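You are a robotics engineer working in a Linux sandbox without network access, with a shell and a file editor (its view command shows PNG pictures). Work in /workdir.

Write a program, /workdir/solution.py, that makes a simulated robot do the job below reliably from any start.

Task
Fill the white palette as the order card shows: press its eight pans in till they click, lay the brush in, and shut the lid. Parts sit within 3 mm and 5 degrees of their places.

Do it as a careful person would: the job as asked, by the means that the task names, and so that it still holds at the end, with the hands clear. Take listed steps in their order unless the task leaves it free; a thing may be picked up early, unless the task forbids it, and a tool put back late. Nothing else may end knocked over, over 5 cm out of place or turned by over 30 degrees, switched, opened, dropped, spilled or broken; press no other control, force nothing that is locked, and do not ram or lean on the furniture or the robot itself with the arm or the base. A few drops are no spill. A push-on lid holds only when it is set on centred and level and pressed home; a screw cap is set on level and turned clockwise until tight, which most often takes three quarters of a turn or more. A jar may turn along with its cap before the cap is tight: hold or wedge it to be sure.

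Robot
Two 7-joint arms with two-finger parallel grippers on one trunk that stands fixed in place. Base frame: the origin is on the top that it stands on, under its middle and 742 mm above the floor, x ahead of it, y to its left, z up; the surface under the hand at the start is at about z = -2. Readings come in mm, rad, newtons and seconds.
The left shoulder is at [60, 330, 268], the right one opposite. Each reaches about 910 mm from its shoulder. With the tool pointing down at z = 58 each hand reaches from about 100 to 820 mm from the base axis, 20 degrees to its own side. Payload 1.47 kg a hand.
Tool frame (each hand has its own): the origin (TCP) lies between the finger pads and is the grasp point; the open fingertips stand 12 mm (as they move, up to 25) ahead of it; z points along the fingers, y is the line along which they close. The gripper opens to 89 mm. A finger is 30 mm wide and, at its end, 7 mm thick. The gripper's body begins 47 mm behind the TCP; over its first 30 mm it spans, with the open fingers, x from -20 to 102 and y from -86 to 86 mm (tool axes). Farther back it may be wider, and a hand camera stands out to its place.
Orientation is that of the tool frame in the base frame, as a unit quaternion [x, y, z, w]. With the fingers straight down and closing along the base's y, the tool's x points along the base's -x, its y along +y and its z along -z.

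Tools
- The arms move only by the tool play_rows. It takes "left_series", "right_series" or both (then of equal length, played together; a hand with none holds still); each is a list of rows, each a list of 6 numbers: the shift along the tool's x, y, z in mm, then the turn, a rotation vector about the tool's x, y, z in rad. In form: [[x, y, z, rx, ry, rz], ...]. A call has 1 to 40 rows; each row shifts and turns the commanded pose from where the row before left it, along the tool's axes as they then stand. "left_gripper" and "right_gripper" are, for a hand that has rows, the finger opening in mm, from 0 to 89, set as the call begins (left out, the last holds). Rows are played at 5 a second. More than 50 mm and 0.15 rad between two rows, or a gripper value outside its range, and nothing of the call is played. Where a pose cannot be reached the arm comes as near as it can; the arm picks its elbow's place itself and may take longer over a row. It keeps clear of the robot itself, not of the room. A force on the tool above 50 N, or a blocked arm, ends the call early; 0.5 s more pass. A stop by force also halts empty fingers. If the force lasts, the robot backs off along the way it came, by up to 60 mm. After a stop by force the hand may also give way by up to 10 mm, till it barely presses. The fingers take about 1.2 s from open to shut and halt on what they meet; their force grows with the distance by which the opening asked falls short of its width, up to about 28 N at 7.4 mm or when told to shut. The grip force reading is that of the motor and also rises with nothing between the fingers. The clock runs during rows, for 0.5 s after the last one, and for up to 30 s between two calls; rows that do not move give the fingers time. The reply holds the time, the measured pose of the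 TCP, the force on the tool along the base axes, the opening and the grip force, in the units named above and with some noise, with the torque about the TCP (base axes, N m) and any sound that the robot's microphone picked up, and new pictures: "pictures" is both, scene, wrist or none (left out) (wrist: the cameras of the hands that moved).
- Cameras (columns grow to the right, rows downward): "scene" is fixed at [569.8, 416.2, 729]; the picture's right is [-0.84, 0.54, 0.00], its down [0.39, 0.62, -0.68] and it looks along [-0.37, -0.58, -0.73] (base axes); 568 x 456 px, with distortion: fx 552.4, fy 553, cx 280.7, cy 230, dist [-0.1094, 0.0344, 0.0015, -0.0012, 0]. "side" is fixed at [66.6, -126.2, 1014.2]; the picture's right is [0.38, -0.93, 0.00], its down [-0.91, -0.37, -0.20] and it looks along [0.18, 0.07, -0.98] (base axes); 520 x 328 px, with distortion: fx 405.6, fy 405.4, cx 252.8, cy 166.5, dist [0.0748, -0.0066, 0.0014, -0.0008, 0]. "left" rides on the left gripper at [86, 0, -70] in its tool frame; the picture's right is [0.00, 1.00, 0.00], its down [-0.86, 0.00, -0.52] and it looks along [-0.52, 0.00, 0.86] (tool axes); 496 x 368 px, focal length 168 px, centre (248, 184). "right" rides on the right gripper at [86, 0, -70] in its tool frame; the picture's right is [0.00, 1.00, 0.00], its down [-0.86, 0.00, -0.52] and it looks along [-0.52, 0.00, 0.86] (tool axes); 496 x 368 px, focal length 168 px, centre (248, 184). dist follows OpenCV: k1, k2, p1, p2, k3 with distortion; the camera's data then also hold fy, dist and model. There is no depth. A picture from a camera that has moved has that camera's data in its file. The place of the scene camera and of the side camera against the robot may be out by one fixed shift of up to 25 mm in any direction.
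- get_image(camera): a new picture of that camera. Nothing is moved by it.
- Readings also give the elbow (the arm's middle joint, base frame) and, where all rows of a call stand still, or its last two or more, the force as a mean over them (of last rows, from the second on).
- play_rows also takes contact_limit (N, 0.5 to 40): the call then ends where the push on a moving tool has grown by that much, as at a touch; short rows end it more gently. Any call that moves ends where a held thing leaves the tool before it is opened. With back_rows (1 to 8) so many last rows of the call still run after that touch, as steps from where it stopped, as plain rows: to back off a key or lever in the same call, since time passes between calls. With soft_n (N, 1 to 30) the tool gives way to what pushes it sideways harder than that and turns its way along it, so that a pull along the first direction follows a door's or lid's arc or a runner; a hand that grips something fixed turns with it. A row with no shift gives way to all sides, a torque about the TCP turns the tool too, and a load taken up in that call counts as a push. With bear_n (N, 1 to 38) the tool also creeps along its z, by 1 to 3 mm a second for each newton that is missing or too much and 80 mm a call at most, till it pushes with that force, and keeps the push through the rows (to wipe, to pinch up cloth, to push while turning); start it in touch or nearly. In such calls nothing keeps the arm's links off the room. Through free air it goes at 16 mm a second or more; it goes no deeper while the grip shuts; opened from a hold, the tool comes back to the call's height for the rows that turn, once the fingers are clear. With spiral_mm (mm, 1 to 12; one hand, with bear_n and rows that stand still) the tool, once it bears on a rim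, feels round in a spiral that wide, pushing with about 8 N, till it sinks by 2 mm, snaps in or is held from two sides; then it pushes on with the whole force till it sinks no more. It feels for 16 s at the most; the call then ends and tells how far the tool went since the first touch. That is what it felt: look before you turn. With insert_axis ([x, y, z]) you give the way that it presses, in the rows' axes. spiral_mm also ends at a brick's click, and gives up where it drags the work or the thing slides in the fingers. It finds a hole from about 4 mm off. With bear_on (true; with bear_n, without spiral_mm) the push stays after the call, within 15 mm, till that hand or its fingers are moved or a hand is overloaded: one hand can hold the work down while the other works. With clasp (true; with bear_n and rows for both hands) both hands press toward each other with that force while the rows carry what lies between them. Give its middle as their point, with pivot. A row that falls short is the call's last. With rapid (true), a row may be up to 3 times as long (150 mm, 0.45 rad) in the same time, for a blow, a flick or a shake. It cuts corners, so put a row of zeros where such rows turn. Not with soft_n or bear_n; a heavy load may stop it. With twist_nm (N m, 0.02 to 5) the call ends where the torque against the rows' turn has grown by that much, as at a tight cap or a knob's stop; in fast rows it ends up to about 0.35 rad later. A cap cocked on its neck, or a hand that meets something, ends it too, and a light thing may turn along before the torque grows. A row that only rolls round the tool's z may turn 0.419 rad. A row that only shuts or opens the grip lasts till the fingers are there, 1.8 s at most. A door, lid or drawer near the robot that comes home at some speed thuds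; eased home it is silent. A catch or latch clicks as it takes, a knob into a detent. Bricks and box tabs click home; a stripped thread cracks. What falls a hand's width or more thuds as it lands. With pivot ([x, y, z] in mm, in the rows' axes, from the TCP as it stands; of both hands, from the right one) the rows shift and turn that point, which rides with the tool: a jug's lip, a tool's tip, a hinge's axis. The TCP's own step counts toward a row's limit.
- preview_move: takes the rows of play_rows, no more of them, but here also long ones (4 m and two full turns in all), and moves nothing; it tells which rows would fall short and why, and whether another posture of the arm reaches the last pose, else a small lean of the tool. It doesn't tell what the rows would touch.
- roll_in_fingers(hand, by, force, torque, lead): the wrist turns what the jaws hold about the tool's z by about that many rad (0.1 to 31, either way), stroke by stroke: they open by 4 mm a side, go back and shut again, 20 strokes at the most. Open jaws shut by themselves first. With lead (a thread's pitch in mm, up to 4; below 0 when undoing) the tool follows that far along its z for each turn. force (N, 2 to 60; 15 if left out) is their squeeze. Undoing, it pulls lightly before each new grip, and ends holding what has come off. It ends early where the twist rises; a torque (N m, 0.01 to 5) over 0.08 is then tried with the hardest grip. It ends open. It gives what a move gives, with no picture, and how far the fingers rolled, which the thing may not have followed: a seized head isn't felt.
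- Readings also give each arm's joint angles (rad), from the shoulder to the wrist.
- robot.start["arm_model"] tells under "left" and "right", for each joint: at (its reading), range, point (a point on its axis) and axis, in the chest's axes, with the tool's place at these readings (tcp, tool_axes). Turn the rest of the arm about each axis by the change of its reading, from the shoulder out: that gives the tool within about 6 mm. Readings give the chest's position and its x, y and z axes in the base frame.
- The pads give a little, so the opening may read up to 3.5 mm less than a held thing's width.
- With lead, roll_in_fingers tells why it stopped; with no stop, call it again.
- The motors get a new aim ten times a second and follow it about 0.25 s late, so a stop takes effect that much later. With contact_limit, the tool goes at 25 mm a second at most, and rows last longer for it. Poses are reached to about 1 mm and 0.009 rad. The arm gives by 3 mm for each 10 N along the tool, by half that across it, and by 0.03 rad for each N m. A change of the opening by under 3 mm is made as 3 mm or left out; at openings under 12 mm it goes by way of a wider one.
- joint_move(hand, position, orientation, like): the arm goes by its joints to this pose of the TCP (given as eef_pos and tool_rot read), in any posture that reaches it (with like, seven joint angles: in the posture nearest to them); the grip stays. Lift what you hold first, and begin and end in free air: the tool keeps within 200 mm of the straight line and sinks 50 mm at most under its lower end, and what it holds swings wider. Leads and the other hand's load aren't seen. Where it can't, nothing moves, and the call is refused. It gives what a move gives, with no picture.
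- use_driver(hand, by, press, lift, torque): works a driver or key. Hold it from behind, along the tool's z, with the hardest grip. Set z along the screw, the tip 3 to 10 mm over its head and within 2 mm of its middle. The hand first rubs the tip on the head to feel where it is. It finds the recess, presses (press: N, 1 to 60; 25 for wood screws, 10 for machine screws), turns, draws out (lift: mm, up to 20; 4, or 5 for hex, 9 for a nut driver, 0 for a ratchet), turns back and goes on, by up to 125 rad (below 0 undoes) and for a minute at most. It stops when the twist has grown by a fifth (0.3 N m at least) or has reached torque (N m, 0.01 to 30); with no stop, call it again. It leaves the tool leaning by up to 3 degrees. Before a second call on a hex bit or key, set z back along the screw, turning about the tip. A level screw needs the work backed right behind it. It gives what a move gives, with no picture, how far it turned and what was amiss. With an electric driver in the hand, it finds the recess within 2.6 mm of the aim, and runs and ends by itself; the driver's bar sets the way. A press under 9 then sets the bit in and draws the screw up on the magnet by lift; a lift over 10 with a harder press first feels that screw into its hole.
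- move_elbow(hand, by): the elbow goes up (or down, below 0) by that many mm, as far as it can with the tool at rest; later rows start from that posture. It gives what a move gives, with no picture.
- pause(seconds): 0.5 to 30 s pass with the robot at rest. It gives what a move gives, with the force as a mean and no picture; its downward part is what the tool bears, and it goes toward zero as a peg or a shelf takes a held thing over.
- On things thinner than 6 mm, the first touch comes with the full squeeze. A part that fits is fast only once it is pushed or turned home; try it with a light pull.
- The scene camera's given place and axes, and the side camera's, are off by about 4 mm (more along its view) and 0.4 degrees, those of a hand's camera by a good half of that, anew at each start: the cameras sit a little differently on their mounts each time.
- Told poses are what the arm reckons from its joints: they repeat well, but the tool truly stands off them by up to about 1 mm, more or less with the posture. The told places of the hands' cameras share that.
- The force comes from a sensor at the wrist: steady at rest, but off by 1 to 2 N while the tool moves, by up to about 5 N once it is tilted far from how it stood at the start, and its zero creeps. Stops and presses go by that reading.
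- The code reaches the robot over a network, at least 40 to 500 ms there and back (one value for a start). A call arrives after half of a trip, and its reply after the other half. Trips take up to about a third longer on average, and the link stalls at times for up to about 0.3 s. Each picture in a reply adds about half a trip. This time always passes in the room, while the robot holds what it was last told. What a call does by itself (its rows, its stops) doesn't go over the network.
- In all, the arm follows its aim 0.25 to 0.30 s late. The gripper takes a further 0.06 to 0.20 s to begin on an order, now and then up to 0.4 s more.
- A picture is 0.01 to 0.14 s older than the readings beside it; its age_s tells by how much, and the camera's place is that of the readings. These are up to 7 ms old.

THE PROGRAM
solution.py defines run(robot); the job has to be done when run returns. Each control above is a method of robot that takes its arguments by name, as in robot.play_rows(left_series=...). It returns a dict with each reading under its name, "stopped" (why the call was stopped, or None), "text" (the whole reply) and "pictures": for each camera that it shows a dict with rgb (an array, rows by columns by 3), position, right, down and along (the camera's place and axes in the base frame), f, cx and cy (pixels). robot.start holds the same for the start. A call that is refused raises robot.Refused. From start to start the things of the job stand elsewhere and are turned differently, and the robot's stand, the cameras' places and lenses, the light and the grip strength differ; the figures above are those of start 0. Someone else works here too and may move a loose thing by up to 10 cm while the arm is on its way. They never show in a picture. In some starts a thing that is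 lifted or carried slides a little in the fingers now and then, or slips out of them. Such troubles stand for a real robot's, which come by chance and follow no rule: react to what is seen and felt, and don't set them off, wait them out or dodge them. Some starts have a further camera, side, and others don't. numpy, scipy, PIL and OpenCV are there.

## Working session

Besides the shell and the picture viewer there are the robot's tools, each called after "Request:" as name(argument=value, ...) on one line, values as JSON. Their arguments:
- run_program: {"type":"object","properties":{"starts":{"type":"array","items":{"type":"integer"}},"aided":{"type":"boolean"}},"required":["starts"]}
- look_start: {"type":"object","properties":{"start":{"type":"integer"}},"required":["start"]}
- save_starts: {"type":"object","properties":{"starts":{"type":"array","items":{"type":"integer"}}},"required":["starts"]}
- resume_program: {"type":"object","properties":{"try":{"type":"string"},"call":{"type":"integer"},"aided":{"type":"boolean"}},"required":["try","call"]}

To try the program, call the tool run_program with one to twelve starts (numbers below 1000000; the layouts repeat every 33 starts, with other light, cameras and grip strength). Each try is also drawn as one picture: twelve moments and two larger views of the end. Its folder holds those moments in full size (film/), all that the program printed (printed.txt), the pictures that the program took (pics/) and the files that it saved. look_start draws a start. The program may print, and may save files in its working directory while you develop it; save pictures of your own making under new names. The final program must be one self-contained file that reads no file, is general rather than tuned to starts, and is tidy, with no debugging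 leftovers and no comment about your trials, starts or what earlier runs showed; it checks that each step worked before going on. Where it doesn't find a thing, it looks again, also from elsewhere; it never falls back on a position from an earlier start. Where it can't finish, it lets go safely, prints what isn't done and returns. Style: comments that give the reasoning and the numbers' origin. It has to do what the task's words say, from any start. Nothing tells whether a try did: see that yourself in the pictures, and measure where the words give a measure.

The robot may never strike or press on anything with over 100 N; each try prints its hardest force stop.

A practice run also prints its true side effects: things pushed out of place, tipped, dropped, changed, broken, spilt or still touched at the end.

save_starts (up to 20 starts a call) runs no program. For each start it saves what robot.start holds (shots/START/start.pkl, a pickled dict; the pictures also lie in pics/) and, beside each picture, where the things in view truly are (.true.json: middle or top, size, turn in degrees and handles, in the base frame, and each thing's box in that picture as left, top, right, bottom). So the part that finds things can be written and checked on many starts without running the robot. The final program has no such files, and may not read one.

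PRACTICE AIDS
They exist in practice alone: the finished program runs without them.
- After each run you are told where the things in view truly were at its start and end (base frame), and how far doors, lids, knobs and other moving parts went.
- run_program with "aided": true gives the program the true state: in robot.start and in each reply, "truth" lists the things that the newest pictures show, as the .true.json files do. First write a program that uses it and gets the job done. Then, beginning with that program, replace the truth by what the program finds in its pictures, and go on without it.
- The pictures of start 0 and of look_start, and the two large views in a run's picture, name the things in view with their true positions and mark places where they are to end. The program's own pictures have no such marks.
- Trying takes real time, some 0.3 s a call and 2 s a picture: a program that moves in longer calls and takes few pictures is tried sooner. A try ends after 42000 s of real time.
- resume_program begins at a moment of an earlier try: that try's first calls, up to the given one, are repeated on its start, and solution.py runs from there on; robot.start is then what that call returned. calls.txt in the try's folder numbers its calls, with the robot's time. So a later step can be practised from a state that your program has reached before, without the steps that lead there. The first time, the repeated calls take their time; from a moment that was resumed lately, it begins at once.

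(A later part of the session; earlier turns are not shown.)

View /workdir/tmp/a.png

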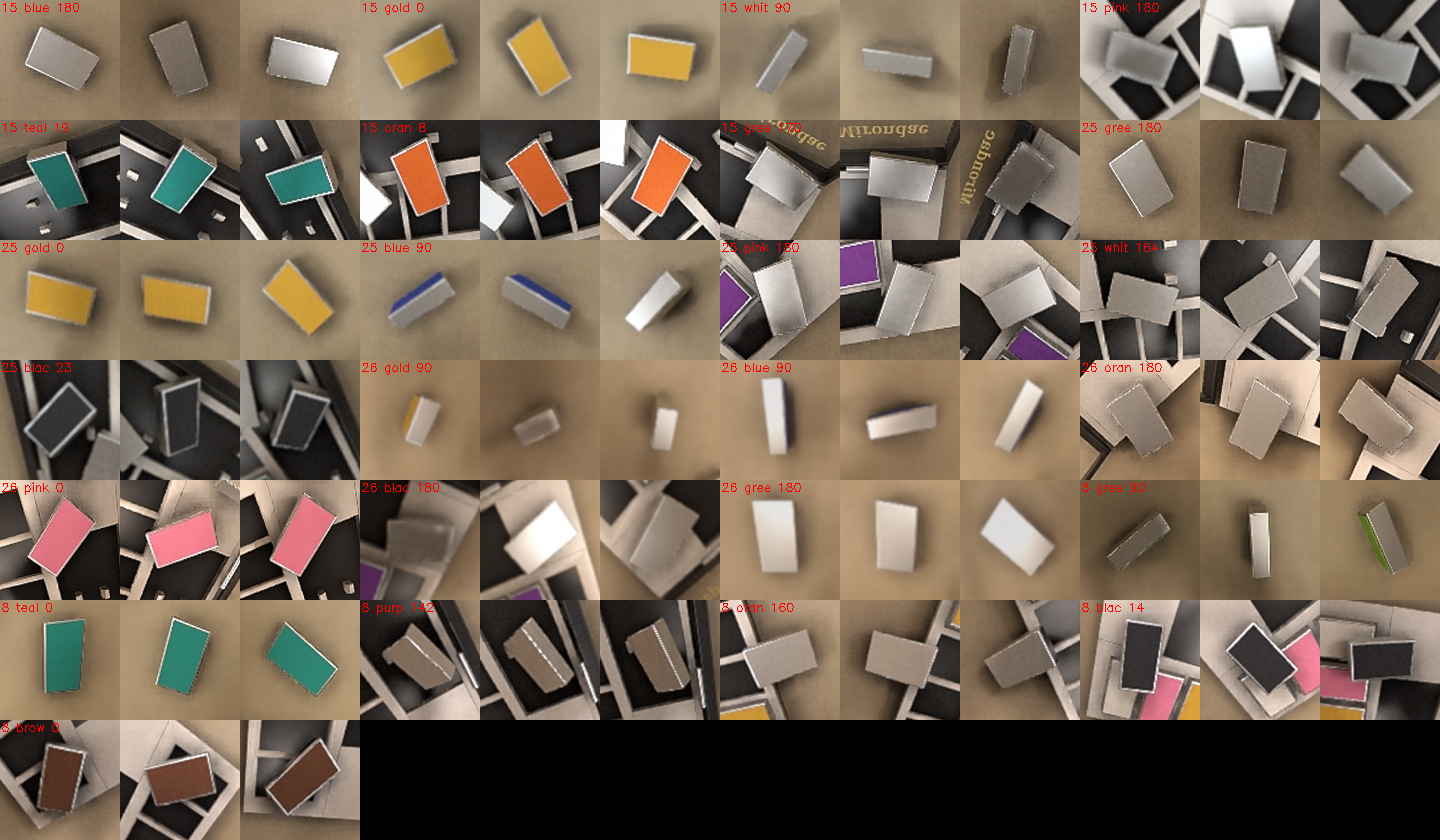

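```bash
cd /workdir && wc -l src/* && cat dev/mk.sh && cat src/s0_head.py src/s1_geom.py
```

```text
   44 src/s0_head.py
  163 src/s1_geom.py
  468 src/s2_plan.py
  157 src/s3_arms.py
  148 src/s4_view.py
  319 src/s5_scene.py
  211 src/s6_eyes.py
  410 src/s7_job.py
 1920 total
#!/bin/bash
cd /workdir; if [ "$1" = final ]; then cat src/s[0-9]*.py > solution.py; else cat src/s[0-9]*.py dev/tap.py dev/dbg.py $1 > solution.py; fi; python -m py_compile solution.py && wc -l solution.py
"""Fill the eyeshadow palette as the order card shows, lay the brush in and shut the lid.

Lengths are in mm, angles in rad and forces in N. The file has four parts:
geometry of the arms, motion planning, vision, and the job itself.
"""
import collections
import contextlib
import copy
import itertools

import cv2
import numpy as np
from scipy import ndimage
from scipy.optimize import least_squares, linear_sum_assignment
from scipy.sparse.csgraph import dijkstra
from scipy.spatial.transform import Rotation
from scipy.special import ndtr

# ---------------------------------------------------------------------------------------------
# Sizes of the parts, measured in close-up pictures and by touch. The palette's frame has its
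# origin on the table under the middle of the deck, u along the row of wells, v toward the hinge.
# ---------------------------------------------------------------------------------------------
DECK = np.array([206., 92., 8.])
WELL = np.array([21., 35.])
WELL_U = np.arange(-84., 85., 24.)
WELL_V = -22.5
TROUGH = np.array([132.4, 40.])
TROUGH_V = 22.3
HINGE = np.array([0., 47., 9.5])
LID_LENGTH, LID_THICKNESS = 93., 9.5
LID_OPEN, LID_STOP = np.radians([126, 135])
PAN = np.array([20., 34., 10.])
BRUSH = np.array([128., 12., 12.])
HANDLE = np.array([70., 12.])
BRUSH_STAND = np.array([70., 36., 15.])
CARD_WIDTH, CARD_LENGTH, CARD_SLOPE = 420., 300., np.radians(62)
SWATCH = np.array([36., 64.])
SWATCH_U, SWATCH_V = 44.5 * np.arange(-3.5, 4), 132.  # on the card's face, from the middle of its foot

UP = np.array([0., 0., 1.])


class Setback(Exception):
    """A step didn't work out; the job takes a new look and tries again."""


# =============================================================================================
# Geometry of the arms
# =============================================================================================
# From robot.start["arm_model"]: joints turn about z and y by turns, LINKS leads from each joint
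# to the next, and the left arm is the right one's mirror image.
HANDS = ('left', 'right')
OTHER = {'left': 'right', 'right': 'left'}
SIDE = {'left': 1., 'right': -1.}
SHOULDER = {hand: np.array([60., 330. * SIDE[hand], 268.]) for hand in HANDS}
SENSE = {'left': np.array([-1., 1, -1, 1, -1, 1, -1]), 'right': np.ones(7)}
LINKS = np.array([[0, 0, 0], [0, 0, 0], [0, 0, 293], [52.5, 0, 0], [-77.5, 0, 342.5], [0, 0, 0],
                  [-76, 0, 97]])
TOOL_LENGTH = 149.8
JOINT_MIN = np.array([-3.054, -2.024, -3.054, -.052, -3.054, -1.658, -3.054])
JOINT_MAX = np.array([3.054, 2.059, 3.054, 3.159, 3.054, 3.106, 3.054])
# Rows that run the last joint into its stop make the elbow swing down, hence its wide margin.
JOINT_MARGIN = np.array([.1, .08, .1, .03, .1, .08, .22])


def turn(axis, angle):
    """Rotation matrices about coordinate axis 0, 1 or 2."""
    angle = np.asarray(angle, float)
    R = np.zeros(angle.shape + (3, 3))
    i, j = (axis + 1) % 3, (axis + 2) % 3
    R[..., axis, axis] = 1
    R[..., i, i] = R[..., j, j] = np.cos(angle)
    R[..., j, i] = np.sin(angle)
    R[..., i, j] = -np.sin(angle)
    return R


def wrap(angle, period=2 * np.pi):
    return (angle + period / 2) % period - period / 2


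def heading(vector):
    return np.arctan2(vector[1], vector[0])


def pointing_down(yaw, tilt=0.):
    """Tool axes with the camera's side toward yaw; a positive tilt leans the hand away from it."""
    return turn(2, yaw) @ np.diag([1., -1, -1]) @ turn(1, tilt)


def finger_reach(opening):
    """How far the fingertips stand ahead of the TCP: they swing on links 55 mm long."""
    return np.sqrt(55 ** 2 - (opening / 2 - 9) ** 2) - 29.7


def low_corner(R, opening):
    """From the TCP to the fingertips' lowest point, or to their middle if they are level."""
    return R @ [-15 * np.sign(R[2, 0].round(1)), 0, finger_reach(opening)]


def link_frames(hand, q):
    """Origins and axes of the seven links and, last, of the tool, for one posture or many."""
    q = np.asarray(q) * SENSE[hand]
    p, R, frames = SHOULDER[hand], np.broadcast_to(np.eye(3), q.shape[:-1] + (3, 3)), []
    for i in range(7):
        p = p + R @ LINKS[i]
        R = R @ turn(1 if i % 2 else 2, q[..., i])
        frames.append((p, R))
    return frames + [(p + R[..., 2] * TOOL_LENGTH, R * [-1, -1, 1])]


def postures(hand, p, R, step=.03):
    """All postures that reach a pose, in closed form for each sampled angle of the last joint."""
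    upright = wrap(heading(p - SHOULDER[hand]) - heading(R[:, 1]) - np.pi / 2)
    q7 = np.arange(-3., 3., step) + (upright + 3) % step
    R6 = (R * [-1, -1, 1]) @ turn(2, -q7)
    wrist = p - R[:, 2] * TOOL_LENGTH - R6 @ LINKS[6] - SHOULDER[hand]
    span = np.linalg.norm(wrist, axis=1, keepdims=True)
    # The distance from shoulder to wrist fixes the elbow's angle.
    upper, fore = LINKS[2] + LINKS[3], LINKS[4]
    bend = (span[:, 0] ** 2 - upper @ upper - fore @ fore) / (2 * np.sqrt(upper @ upper * fore @ fore))
    q4 = np.arccos(np.clip(bend, -1, 1)) + np.arctan2(upper[0], upper[2]) - np.arctan2(fore[0], fore[2])
    R4 = turn(1, q4)
    line = (upper + R4 @ fore) / span
    across = np.broadcast_to([0., 1, 0], line.shape)
    plane = np.stack([line, across, np.cross(line, across)], -1)
    # The arm's plane swivels about that line until the forearm is square to the sixth axis.
    forearm = np.einsum('nji,nj->ni', plane, R4[..., 2])
    e1 = wrist / span
    along = (R6[..., 1] * e1).sum(1, keepdims=True)
    square = R6[..., 1] - along * e1
    size = np.linalg.norm(square, axis=1, keepdims=True) + 1e-9
    square /= size
    cosine = -forearm[:, :1] * along / (forearm[:, 2:] * size + 1e-12)
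    valid = (abs(bend) < .99) & (abs(cosine[:, 0]) < 1)
    found = []
    for swivel in (1, -1):
        e3 = cosine * square + swivel * np.sqrt(np.clip(1 - cosine ** 2, 0, 1)) * np.cross(e1, square)
        R3 = np.stack([e1, np.cross(e3, e1), e3], -1) @ plane.transpose(0, 2, 1)
        W = (R3 @ R4).transpose(0, 2, 1) @ R6
        q5, q6 = np.arctan2(-W[:, 0, 1], W[:, 1, 1]), np.arctan2(-W[:, 2, 0], W[:, 2, 2])
        for s in (1, -1):
            q1, q3 = np.arctan2(s * R3[:, 1, 2], s * R3[:, 0, 2]), np.arctan2(s * R3[:, 2, 1], -s * R3[:, 2, 0])
            q2 = s * np.arccos(np.clip(R3[:, 2, 2], -1, 1))
            found.append(np.stack([q1, q2, q3, q4, q5, q6, q7], 1)[valid] * SENSE[hand])
    q = np.concatenate(found)
    return q[((q > JOINT_MIN + JOINT_MARGIN) & (q < JOINT_MAX - JOINT_MARGIN)).all(1)]


def strain(q):
    """How far a posture is from the plain one: elbow up and the whole arm in one upright plane."""
    return q[..., 2] ** 2 + .3 * q[..., 4] ** 2


def plain_posture(hand, p, R):
    q = postures(hand, p, R)
    return q[np.argmin(strain(q))] if len(q) else None


def nearest_posture(hand, p, R, like):
    q = postures(hand, p, R, .015)
    return q[np.argmin(((q - like) ** 2).sum(1))] if len(q) else None


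def capsule(a, b, radius):
    """Spheres (x, y, z, radius) along a line, close enough together to pass for a rod."""
    count = int(np.linalg.norm(np.subtract(b, a)) / (.8 * radius)) + 2
    return np.linspace([*a, radius], [*b, radius], count)


# The right arm's outline as (link, end, end, radius), fitted to pictures of the robot.
ARM_SHAPE = [(0, (0, 0, -225), (0, 0, 0), 49), (1, (0, 0, 0), (0, 76, 0), 48),
             (1, (0, 82, 0), (0, 72, 105), 40), (1, (0, 55, 110), (0, 0, 110), 45),
             (1, (0, 0, 140), (0, 0, 175), 45), (2, (0, 0, -88), (52.5, 0, 0), 45),
             (3, (0, -36, 0), (0, -70, 0), 44), (3, (0, -85, 0), (-77.5, -80, 100), 34),
             (3, (-77.5, -65, 100), (-77.5, 0, 100), 42), (4, (0, 0, -210), (0, 0, -150), 40),
             (4, (0, -15, -130), (0, -62, -70), 30), (4, (0, -62, -46), (0, -62, 0), 30),
             (4, (0, -52, 0), (0, -26, 0), 39), (5, (0, 0, 0), (-76, 0, -5), 40),
             (5, (-76, 0, 25), (-76, 0, 85), 40)]
ARM_SPHERES = [np.concatenate([capsule(*rod) for k, *rod in ARM_SHAPE if k == link]) for link in range(6)]
# The robot's own guard halts an arm about 5 mm from itself and 30 mm from the other arm.
ARM_ROOM, ROOM_BETWEEN_ARMS = 7., 33.


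def hand_spheres(opening):
    """The gripper with its camera, in the tool frame. All but the fingers have 3 mm to spare."""
    y, z = opening / 2, finger_reach(opening)
    finger = [(x, y + 3.5, z - 3.5, 3.7) for x in (-12, -4, 4, 12)]
    finger += [(x, y + 6.5, z - back, 7.5) for x in (-8, 8) for back in (15, 27, 39)]
    finger += [(0, y + 13, z - 51, 17), (0, y + 27, z - 69, 20), (0, 40 + y / 2, -68, 20),
               (0, 28, -69, 25), (0, 14, -100, 40), (0, 42, -135, 16)]
    body = [(0, 0, -69, 25), (0, 0, -135, 42), (-42, 0, -95, 26), (-42, 0, -122, 26),
            (92, 0, -82, 29), (62, 0, -104, 18)]
    return np.concatenate([finger, np.multiply(finger, [1, -1, 1, 1]), body])


def placed(spheres, p, R):
    return p[..., None, :] + spheres[:, :3] @ np.swapaxes(R, -1, -2)


def arm_spheres(hand, q, tool):
    """Centres (posture, sphere, xyz) and radii of an arm and of the spheres on its tool."""
    frames = link_frames(hand, np.atleast_2d(q))
    mirror = [1, -SIDE[hand], 1, 1]
    centres = [placed(spheres * mirror, *frame) for spheres, frame in zip(ARM_SPHERES, frames)]
    radii = [spheres[:, 3] for spheres in ARM_SPHERES]
    return np.concatenate(centres + [placed(tool, *frames[-1])], 1), np.concatenate(radii + [tool[:, 3]])
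```

```bash
cd /workdir && cat src/s2_plan.py
```

```text
# =============================================================================================
# The room and the ways through it
# =============================================================================================
class Box:
    """A thing or an obstacle: its middle, axes and size. Rounding turns it into a cylinder."""

    def __init__(self, p, R, size, rounding=0.):
        self.p, self.R, self.size = np.array(p, float), np.array(R, float), np.array(size, float)
        self.rounding = rounding

    @property
    def yaw(self):
        return heading(self.R[:, 1]) - np.pi / 2

    def at(self, *local):
        return self.p + self.R @ np.array(local, float)

    def local(self, points):
        return (points - self.p) @ self.R

    def spheres(self):
        """Spheres that fill the box, in its own frame."""
        r = self.size.min() / 2
        ticks = [np.linspace(r - side / 2, side / 2 - r, int(np.ceil(side / r / 2))) for side in self.size]
        return np.array([(*centre, r) for centre in itertools.product(*ticks)])


def box_distance(points, boxes):
    """Distance from each point to the nearest of the boxes, negative inside."""
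    nearest = np.full(points.shape[:-1], np.inf)
    for box in boxes:
        x, y, z = np.moveaxis(abs(box.local(points)) - box.size / 2 + [box.rounding, box.rounding, 0], -1, 0)
        flat = np.hypot(x.clip(0), y.clip(0)) + np.maximum(x, y).clip(None, 0) - box.rounding
        nearest = np.minimum(nearest, np.hypot(flat.clip(0), z.clip(0)) + np.maximum(flat, z).clip(None, 0))
    return nearest


def sphere_gap(a, radii_a, b, radii_b):
    """Smallest gap between two sets of spheres, for each posture."""
    squared = (a * a).sum(-1)[..., None] + (b * b).sum(-1)[..., None, :] - 2 * a @ np.swapaxes(b, -1, -2)
    return (np.sqrt(squared.clip(0)) - radii_a[:, None] - radii_b).min((-1, -2))


# The robot's fixed parts: the camera mast (foot, neck, plate, leaning pole), then each arm's
# flange and the sockets behind it.
STAND = [Box((0, 0, 25), np.eye(3), (114, 114, 54), 57), Box((0, 0, 75), np.eye(3), (96, 96, 56), 48),
         Box((-25, 0, 109), np.eye(3), (192, 58, 22)), Box((-69, 0, 370), turn(1, -.23), (44, 44, 520), 10)]
STAND += [Box((60, 330 * side, 6), np.eye(3), (128, 128, 24), 64) for side in (1, -1)]
STAND += [Box((2, 330 * side, 55), np.eye(3), (44, 70, 60)) for side in (1, -1)]
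# Round the arms' feet the robot's guard keeps to coarser shapes; preview_move shows their size.
GUARDED = STAND + [Box((x, 330 * side, z), np.eye(3), size, rounding) for side in (1, -1)
                   for x, z, size, rounding in ((60, 50, (125, 125, 110), 31), (20, 61, (104, 116, 55), 52))]


class Room:
    """What is known about the table and the things on it."""

    def __init__(self):
        self.table = -5.  # a first guess, as the robot stands on the table; vision and touch refine it
        self.things = {}  # the loose things by name
        self.palette = None
        self.lid_angle = None
        self.lid_sags = True  # left leaning back, it sinks to its stop as the palette is worked on
        self.filled = set()  # the wells with a pan in them
        self.fixed = []  # the card, the cartons and whatever else must stay untouched
        self.posture = {}
        self.failed = collections.Counter()

    @contextlib.contextmanager
    def trying(self, *way):
        """Counts a setback against a way of doing a step, given from the general to the particular."""
        try:
            yield
        except Setback:
            self.failed.update(way[:length] for length in range(2, len(way) + 1))
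            raise

    def doubt(self, *way):
        """What a way costs for the setbacks that it and its kin have had, so that others get their turn."""
        return .5 * sum(self.failed[way[:length]] for length in range(2, len(way) + 1))

    def changed(self, **changes):
        """A copy for trying out a plan."""
        room = copy.copy(self)
        room.things, room.posture = dict(self.things), dict(self.posture)
        vars(room).update(changes)
        return room

    def lid(self, angle=None):
        R = self.palette.R @ turn(0, -(self.lid_angle if angle is None else angle))
        length = LID_LENGTH + 6  # with its tab
        return Box(self.palette.at(*HINGE) + R @ [0, -length / 2, LID_THICKNESS / 2], R,
                   (DECK[0], length, LID_THICKNESS))

    def deck(self, height=16.):
        """The palette's base; by default as high as the pans and the brush stand in it."""
        return Box(self.palette.at(0, 0, height / 2), self.palette.R, (*DECK[:2], height))

    def seat(self, well, bottom=4.):
        """A pan in its well, or for None the brush in its trough, with its bottom that high."""
        if well is None:
            return Box(self.palette.at(0, TROUGH_V, bottom + BRUSH[2] / 2), self.palette.R, BRUSH)
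        return Box(self.palette.at(WELL_U[well], WELL_V, bottom + PAN[2] / 2), self.palette.R, PAN)

    def over_deck(self, point):
        return (abs(self.palette.local(point))[:2] < DECK[:2] / 2 + 3).all()

    def obstacles(self, ignore=()):
        named = dict(self.things)
        if self.palette is not None:
            named.update(deck=self.deck(), lid=self.lid())
            if self.lid_sags and self.lid_angle > 1.9:
                named.update(sagged_lid=self.lid(LID_STOP))
        return GUARDED + self.fixed + [box for name, box in named.items() if name not in ignore]

    def clearance(self, hand, q, tool, ignore=()):
        """The least room round the arm in each posture. Ignoring 'table' lets the fingers touch it."""
        centres, radii = arm_spheres(hand, q, tool)
        ends = np.cumsum([len(spheres) for spheres in ARM_SPHERES])
        padded = radii + ARM_ROOM * (np.arange(len(radii)) < ends[-1])
        gap = sphere_gap(centres[:, ends[3] + 3:], padded[ends[3] + 3:], centres[:, :ends[1]], radii[:ends[1]])
        centres, radii, padded = centres[:, ends[0]:], radii[ends[0]:], padded[ends[0]:]
        other = arm_spheres(OTHER[hand], self.posture[OTHER[hand]], hand_spheres(89))
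        gap = np.minimum(gap, sphere_gap(centres, radii, *other) - ROOM_BETWEEN_ARMS)
        above = centres[..., 2] - self.table
        if 'table' in ignore:
            above[:, radii < 10] = np.inf
        return np.minimum(gap, (np.minimum(above, box_distance(centres, self.obstacles(ignore))) - padded).min(1))


def best_posture(room, hand, p, R, tool, ignore=(), wanted=12.):
    """The plainest posture for a pose that leaves room round the arm, with its cost, or None."""
    q = postures(hand, p, R)
    q = q[np.argsort(strain(q))]
    # With the arm swivelled flat or the wrist turned over, rows make the elbow wander.
    q = q[(abs(q[:, 2]) < 1.25) & (abs(q[:, 4]) < 1.5)]
    if not len(q):
        return None
    # What the hand itself runs into, no posture can mend.
    most = (box_distance(placed(tool, p, R), room.obstacles(ignore)) - tool[:, 3]).min()
    if most < 0:
        return None
    gap = room.clearance(hand, q[:1], tool, ignore)
    if gap[0] < min(wanted, most - .01):
        q = q[::len(q) // 16 + 1]
        gap = room.clearance(hand, q, tool, ignore)
    cost = strain(q[:len(gap)]) + 2 * (1 - gap / wanted).clip(0) ** 2 + 1e3 * (gap < 0)
    best = np.argmin(cost)
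    return (q[best], cost[best]) if gap[best] >= 0 else None


def follow(room, hand, q, R, points, tool, ignore=(), least=0.):
    """The last posture of a straight move through the points, or None if it can't be made."""
    path = [q]
    for p in points:
        q = nearest_posture(hand, p, R, q)
        if q is None or abs(q - path[-1])[3:].max() > .6:
            return None
        path.append(q)
    return q if room.clearance(hand, np.array(path[1:]), tool, ignore).min() >= least else None


def between(hand, a, b):
    """Postures on the joints' straight way from a to b, some 15 mm apart at the tool."""
    p = link_frames(hand, np.linspace(a, b, 9))[-1][0]
    length = np.linalg.norm(np.diff(p, axis=0), axis=1).sum() + 110 * abs(b - a).max()
    return np.linspace(a, b, int(length / 15) + 3)


def short_legs(hand, a, b):
    """Stops on the joints' straight way from a to b, so close together that joint_move keeps to it.

    It would take a way of its own where the tool strays 200 mm from a line or sinks by 50 mm.
    """
    p = link_frames(hand, np.linspace(a, b, 17))[-1][0]
    if np.linalg.norm(p - np.linspace(p[0], p[-1], 17), axis=1).max() < 140 and p[:, 2].min() > p[[0, -1], 2].min() - 35:
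        return [b]
    return short_legs(hand, a, (a + b) / 2) + short_legs(hand, (a + b) / 2, b)


def find_way(room, hand, goal, tool, spare, refused):
    """Postures that lead to the goal round all obstacles and refused postures, or None."""
    start = room.posture[hand]
    ends = np.array([start, goal])
    end_p, end_R = link_frames(hand, ends)[-1]
    end_gap = room.clearance(hand, ends, tool)

    def free(q):
        # Next to either end there need be no more room than there is at that end.
        away = np.linalg.norm(link_frames(hand, q)[-1][0][:, None] - end_p, axis=2)
        need = np.minimum((end_gap - 3 + .04 * away).min(1), spare)
        return ((room.clearance(hand, q, tool) >= np.maximum(need, min(end_gap.min() - 1, 0)))
                & (abs(q[:, None] - refused).max(2) > .1).all(1))

    if free(between(hand, start, goal)).all():
        return short_legs(hand, start, goal)
    # A roadmap of random postures, whose legs are checked only once a shortest way uses them.
    nodes = [start, goal]
    for (q, p, R), rise in itertools.product(zip(ends, end_p, end_R), (25, 60, 110, 180)):
        nodes += [nearest_posture(hand, p + rise * UP, R, q), nearest_posture(hand, p - rise * R[:, 2], R, q)]
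    nodes = [q for q in nodes if q is not None]
    rng, blocked, clear = np.random.default_rng(0), set(), set()
    bearings = [heading(p - SHOULDER[hand]) for p in end_p]
    for widen in (.2, .5, 1., 1.):
        for _ in range(30):
            bearing = rng.uniform(min(bearings) - widen, max(bearings) + widen)
            p = SHOULDER[hand] + turn(2, bearing)[:, 0] * rng.uniform(190, 560)
            p[2] = end_p[:, 2].min() + rng.uniform(0, 350 * widen)
            q = plain_posture(hand, p, pointing_down(bearing))
            if q is not None:
                q[6] = rng.choice([start[6], goal[6], rng.uniform(*sorted(ends[:, 6]))])
                nodes += [q] if free(q[None])[0] else []
        q = np.array(nodes)
        p = link_frames(hand, q)[-1][0] * [1, 1, 2]  # climbing counts double, so loads stay low
        length = np.linalg.norm(p[:, None] - p, axis=2) + 100 * abs(q[:, None] - q).max(2) + 100
        for _ in range(150):
            for i, j in blocked:
                length[i, j] = length[j, i] = 0
            before = dijkstra(length, indices=1, return_predecessors=True)[1]
            if before[0] < 0:
                break
            way = [0]
            while way[-1] != 1:
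                way.append(before[way[-1]])
            for leg in zip(way, way[1:]):
                if leg not in clear and not free(between(hand, q[leg[0]], q[leg[1]])).all():
                    blocked.add(leg)
                    break
                clear.add(leg)
            else:
                return [stop for i, j in zip(way, way[1:]) for stop in short_legs(hand, q[i], q[j])]
    return None


# Postures of an idle arm, upright and folded outward. Its shoulder bulges by 124 mm on one side,
# which these turn outward, backward or forward, out of the working arm's way.
PARKS = [np.array([q1, q2, -np.pi / 2 - q1, 2. - lean, 0, np.pi - 2, 0])
         for q1, q2, lean in ((-2.9, .25, .06), (1.3, -.25, .25), (-1.57, .25, .25))]


def parks(room, hand):
    """The parks for an arm, beginning with the one that it is in, if any."""
    return sorted(PARKS, key=lambda park: abs(park - room.posture[hand]).max() > .3)


class Reach:
    """A way to bring one hand to a pose: straight in from a point above, where it can look first."""

    def __init__(self, hand, p, R, opening, ignore, back, posture, cost, other):
        self.hand, self.p, self.R, self.opening = hand, p, R, opening
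        self.ignore = ignore  # what the hand may touch there
        self.back, self.posture = back, posture  # from the pose to that point, and the joints there
        self.cost, self.other = cost, other  # other is the idle arm's park


def plan_reach(room, hand, p, R, opening, ignore=(), back=40.):
    """How a hand can get to a pose with the other arm parked; None if it can't."""
    tool, ignore, other = hand_spheres(opening), ('table', *ignore), OTHER[hand]
    if (box_distance(placed(tool, p, R), room.obstacles(ignore)) < tool[:, 3]).any():
        return None
    best = None
    for rank, park in enumerate(parks(room, other)):
        extra = .3 if rank else .15 * (abs(park - room.posture[other]).max() > .3)
        if best is not None and best.cost < extra + .1:
            break
        trial = room.changed(posture={**room.posture, other: park})
        found = best_posture(trial, hand, p, R, tool, ignore)
        if found is None or (best is not None and best.cost <= found[1] + extra):
            continue
        for far, way in itertools.product((back, .6 * back), (-R[:, 2], UP)):
            q = follow(trial, hand, found[0], R, p + np.outer([.25, .5, .75, 1], far * way), tool, ignore)
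            if q is not None:
                best = Reach(hand, p, R, opening, ignore, far * way, q, found[1] + extra + .5 * (far < back), park)
                break
    return best


class Grip:
    """How a hand holds a thing.

    quarter counts quarter turns about the vertical, and shift moves the thing along the pads.
    A final grip is one in which it goes into the palette: the fingertips then stay 3 mm above
    its bottom, since a pan sinks 2.5 mm into its well before it meets the catch.
    """

    def __init__(self, quarter, tilt, shift, final):
        self.quarter, self.tilt, self.shift, self.final = quarter, tilt, shift, final
        self.tip_gap = 3. if final else 1.5

    def width(self, thing):
        return thing.size[1 - self.quarter % 2]

    def pose(self, thing):
        yaw = thing.yaw + self.quarter * np.pi / 2
        R, width = pointing_down(yaw, self.tilt), self.width(thing)
        # Tilted fingers hold with their low corner, so that part of the pad goes to the middle.
        p = thing.p - self.shift * turn(2, yaw)[:, 0] - R @ [-10 * np.sin(2 * self.tilt), 0, finger_reach(width) - 4]
        p[2] = thing.p[2] - thing.size[2] / 2 + self.tip_gap - low_corner(R, width)[2]
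        return p, R


Option = collections.namedtuple('Option', 'cost grip reach')
NO_OPTION = Option(np.inf, None, None)


def cheapest(options):
    return min(options, key=lambda option: option.cost, default=NO_OPTION)


def press_pose(room, well, grip):
    """Where the shut fingers press a pan that was set in with that grip."""
    seat = room.seat(well, 5.5)
    p, R = grip.pose(seat)
    top = seat.at(0, 0, PAN[2] / 2) - low_corner(R, 0)
    return (top if grip.tilt else np.r_[p[:2], top[2]]), R


def plan_places(room, well, hands=HANDS):
    """The ways to set a pan into its well, or the brush into its trough."""
    seat, options = room.seat(well, 5.5), []
    for tilt, hand, quarter in itertools.product((0, .25, -.25, .45, .6), hands, (0, 2)):
        # Steep tilts are for wells right by the robot; they lean the way that keeps the camera on top.
        if tilt > .3 and cheapest(options).cost < 2 * tilt:
            break
        # The fingers are 10 mm wider than a pan and would land on its neighbour, so they stand out
        # toward an empty well. Tilted ones clear both neighbours.
        sides = [] if tilt or well is None else [side for side in (1, -1) if well + side not in room.filled]
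        for side in sides or [0]:
            grip = Grip(quarter, tilt, 4 * side * (quarter - 1), True)
            reach = plan_reach(room, hand, *grip.pose(seat), grip.width(seat) + 7, ('deck',))
            if reach and (well is None or plan_reach(room, hand, *press_pose(room, well, grip), 0, ('deck',))):
                options.append(Option(reach.cost + 2 * abs(tilt) + room.doubt(well, hand, tilt, quarter), grip, reach))
    return options


def plan_pick(room, name, hand, grip):
    """The way to take a thing in one grip, with the fingers as wide as its neighbours allow."""
    thing = room.things[name]
    ignore = (name, 'deck') if room.over_deck(thing.p) else (name,)
    for extra, play in ((0, 14), (.7, 8)):
        reach = plan_reach(room, hand, *grip.pose(thing), grip.width(thing) + play, ignore)
        if reach is not None:
            return Option(reach.cost + extra + room.doubt(name, hand, grip.tilt, grip.quarter), grip, reach)
    return NO_OPTION


def plan_final_pick(room, name, places):
    """The best way to take a thing so that it can go straight on to one of the places."""
    best, tried = NO_OPTION, set()
    for place in sorted(places, key=lambda option: option.cost):
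        hand, tilt, shift = hold = place.reach.hand, place.grip.tilt, place.grip.shift
        if hold in tried or place.cost > best.cost - .1:
            continue
        tried.add(hold)
        pick = cheapest(plan_pick(room, name, hand, Grip(quarter, tilt, shift, True)) for quarter in (0, 2))
        best = cheapest([best, pick._replace(cost=pick.cost + place.cost)])
    return best


def plan_any_pick(room, name, limit):
    """The best way to take a thing anyhow, for less than limit."""
    quarters, shifts = ((0, 2), (0, 22, -22)) if name == 'brush' else (range(4), (0, 5, -5))
    best = NO_OPTION
    for tilt, shift, quarter, hand in itertools.product((0, .25, -.25, .45, -.45, .65, -.62, .8), shifts, quarters, HANDS):
        extra = 2 * abs(tilt) + abs(shift) / 20
        if extra + .1 < min(limit, best.cost):
            pick = plan_pick(room, name, hand, Grip(quarter, tilt, shift, False))
            best = cheapest([best, pick._replace(cost=pick.cost + extra)])
    return best


def lies_flat(room, name):
    """False for a thing on the palette, and for a brush that may lean on something."""
    thing = room.things[name]
    if name != 'brush':
        return not room.over_deck(thing.p)
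    axis = np.linspace(thing.at(-62, 0, 0), thing.at(62, 0, 0), 20)
    return box_distance(axis, room.obstacles((name,))[len(GUARDED):]).min() > 2


def plan_fetch(room, name, well):
    """The best next step toward putting a thing in, as (Option, angle for the lid).

    A grip that isn't final means laying the thing aside and taking it anew, which costs 1.2;
    swinging the lid out of the way or back costs 1.
    """
    bare = room.changed()
    del bare.things[name]
    open_angle = LID_OPEN if room.lid_angle < LID_OPEN - .12 else room.lid_angle
    open_places = plan_places(bare.changed(lid_angle=open_angle), well)
    best, best_angle = NO_OPTION, room.lid_angle
    for angle in [room.lid_angle] + [a for a in (open_angle, 1.75, 1.4, 1.05, .8) if abs(a - room.lid_angle) > .1]:
        swing = float(angle != room.lid_angle)
        if swing + cheapest(open_places).cost >= best.cost:
            break
        trial = room.changed(lid_angle=angle)
        places = open_places if angle == open_angle else plan_places(bare.changed(lid_angle=angle), well)
        pick = plan_final_pick(trial, name, places) if lies_flat(room, name) else NO_OPTION
        later = 1.2 + min(cheapest(places).cost, cheapest(open_places).cost + 1)
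        aside = plan_any_pick(trial, name, min(pick.cost, best.cost - swing) - later)
        pick = cheapest([pick, aside._replace(cost=aside.cost + later)])
        if pick.cost + swing < best.cost:
            best, best_angle = pick._replace(cost=pick.cost + swing), angle
    return best, best_angle


def spot_name(point):
    return tuple(point[:2] // 60)


def plan_aside(room, hand, name, well, grip, held):
    """A free spot for the thing in the hand, from which it can be taken in a final grip."""
    # Whichever way the table stands, it covers this area between the arms.
    spots = np.array([(x, y, room.table + held.size[2] / 2) for x in range(150, 401, 15) for y in range(-270, 271, 15)])
    space = np.minimum(*(box_distance(spots + height * UP, room.obstacles()) for height in (0, 70)))
    space -= held.size.max() / 2
    merit = space.clip(None, 75) - .04 * np.linalg.norm(spots - held.p, axis=1) - 1e3 * (space < 15)
    after = room.changed(lid_angle=max(room.lid_angle, LID_OPEN - .03))
    places, best = plan_places(after, well), NO_OPTION
    while merit.max() > -500 and best.cost > cheapest(places).cost + .6:
        spot = spots[merit.argmax()]
        merit[np.linalg.norm(spots - spot, axis=1) < 60] = -1e3
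        for spin in np.radians([0, 45, -45, 90, -90, 135, -135, 180]):
            after.things[name] = thing = Box(spot, turn(2, held.yaw + spin), held.size)
            reach = plan_reach(room, hand, *grip.pose(thing), grip.width(thing) + 10)
            if reach is not None and reach.cost < best.cost:
                onward = min(plan_final_pick(after, name, places).cost, 20)
                best = cheapest([best, Option(reach.cost + onward + .05 * abs(spin) + 2 * room.doubt('spot', spot_name(reach.p)), grip, reach)])
    return best


def lid_push(room, angle, closing, u, R):
    """The TCP of shut fingers that push the lid at that angle, 14 mm in from its free edge."""
    F, v = room.palette.R @ turn(0, -angle), room.palette.R[:, 1]
    rim = room.palette.at(u, *HINGE[1:]) + F @ [0, -LID_LENGTH - 2, LID_THICKNESS * closing]
    # They push the edge with their side, except where the lid's top faces up at them.
    tip = rim + 14 * (F[:, 1] if closing and F[:, 2] @ R[:, 2] < 0 else R[:, 2])
    tip += (1 if closing else -1) * (abs(v @ R[:, :2]) @ [15, 8]) * v
    return tip - R[:, 2] * finger_reach(0) + 15 * abs(R[2, 0]) * UP


def plan_lid(room, target):
    """How to push the lid along its arc to an angle, as (Reach, u, quarter), or None."""
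    sense = np.sign(target - room.lid_angle)
    angles = np.linspace(room.lid_angle, target, 5)
    room = room.changed(lid_sags=False)
    choices = itertools.product((0, .3, -.3), (0, 45, -45, 92, -92), (.17, .1), range(4), HANDS)
    best, least = None, np.inf
    for tilt, u, run_up, quarter, hand in choices:
        extra = 2 * abs(tilt) + abs(u) / 120 + .5 * (run_up < .17) + room.doubt('lid', hand, u, quarter)
        if extra + .1 >= least:
            continue
        R = pointing_down(room.palette.yaw + quarter * np.pi / 2, tilt)
        reach = plan_reach(room, hand, lid_push(room, angles[0] - sense * run_up, sense < 0, u, R), R, 0)
        if reach is None or reach.cost + extra >= least:
            continue
        q, trial = reach.posture, room.changed(posture={**room.posture, OTHER[hand]: reach.other})
        for angle in angles:
            # The lid is taken to be a little ahead, so that the intended touch doesn't count.
            trial.lid_angle, p = angle + .12 * sense, lid_push(room, angle, sense < 0, u, R)
            q = follow(trial, hand, q, R, [p - 30 * R[:, 2], p], hand_spheres(0), ('deck',))
            if q is None:
                break
        else:
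            best, least = (reach, u, quarter), reach.cost + extra
    return best
```

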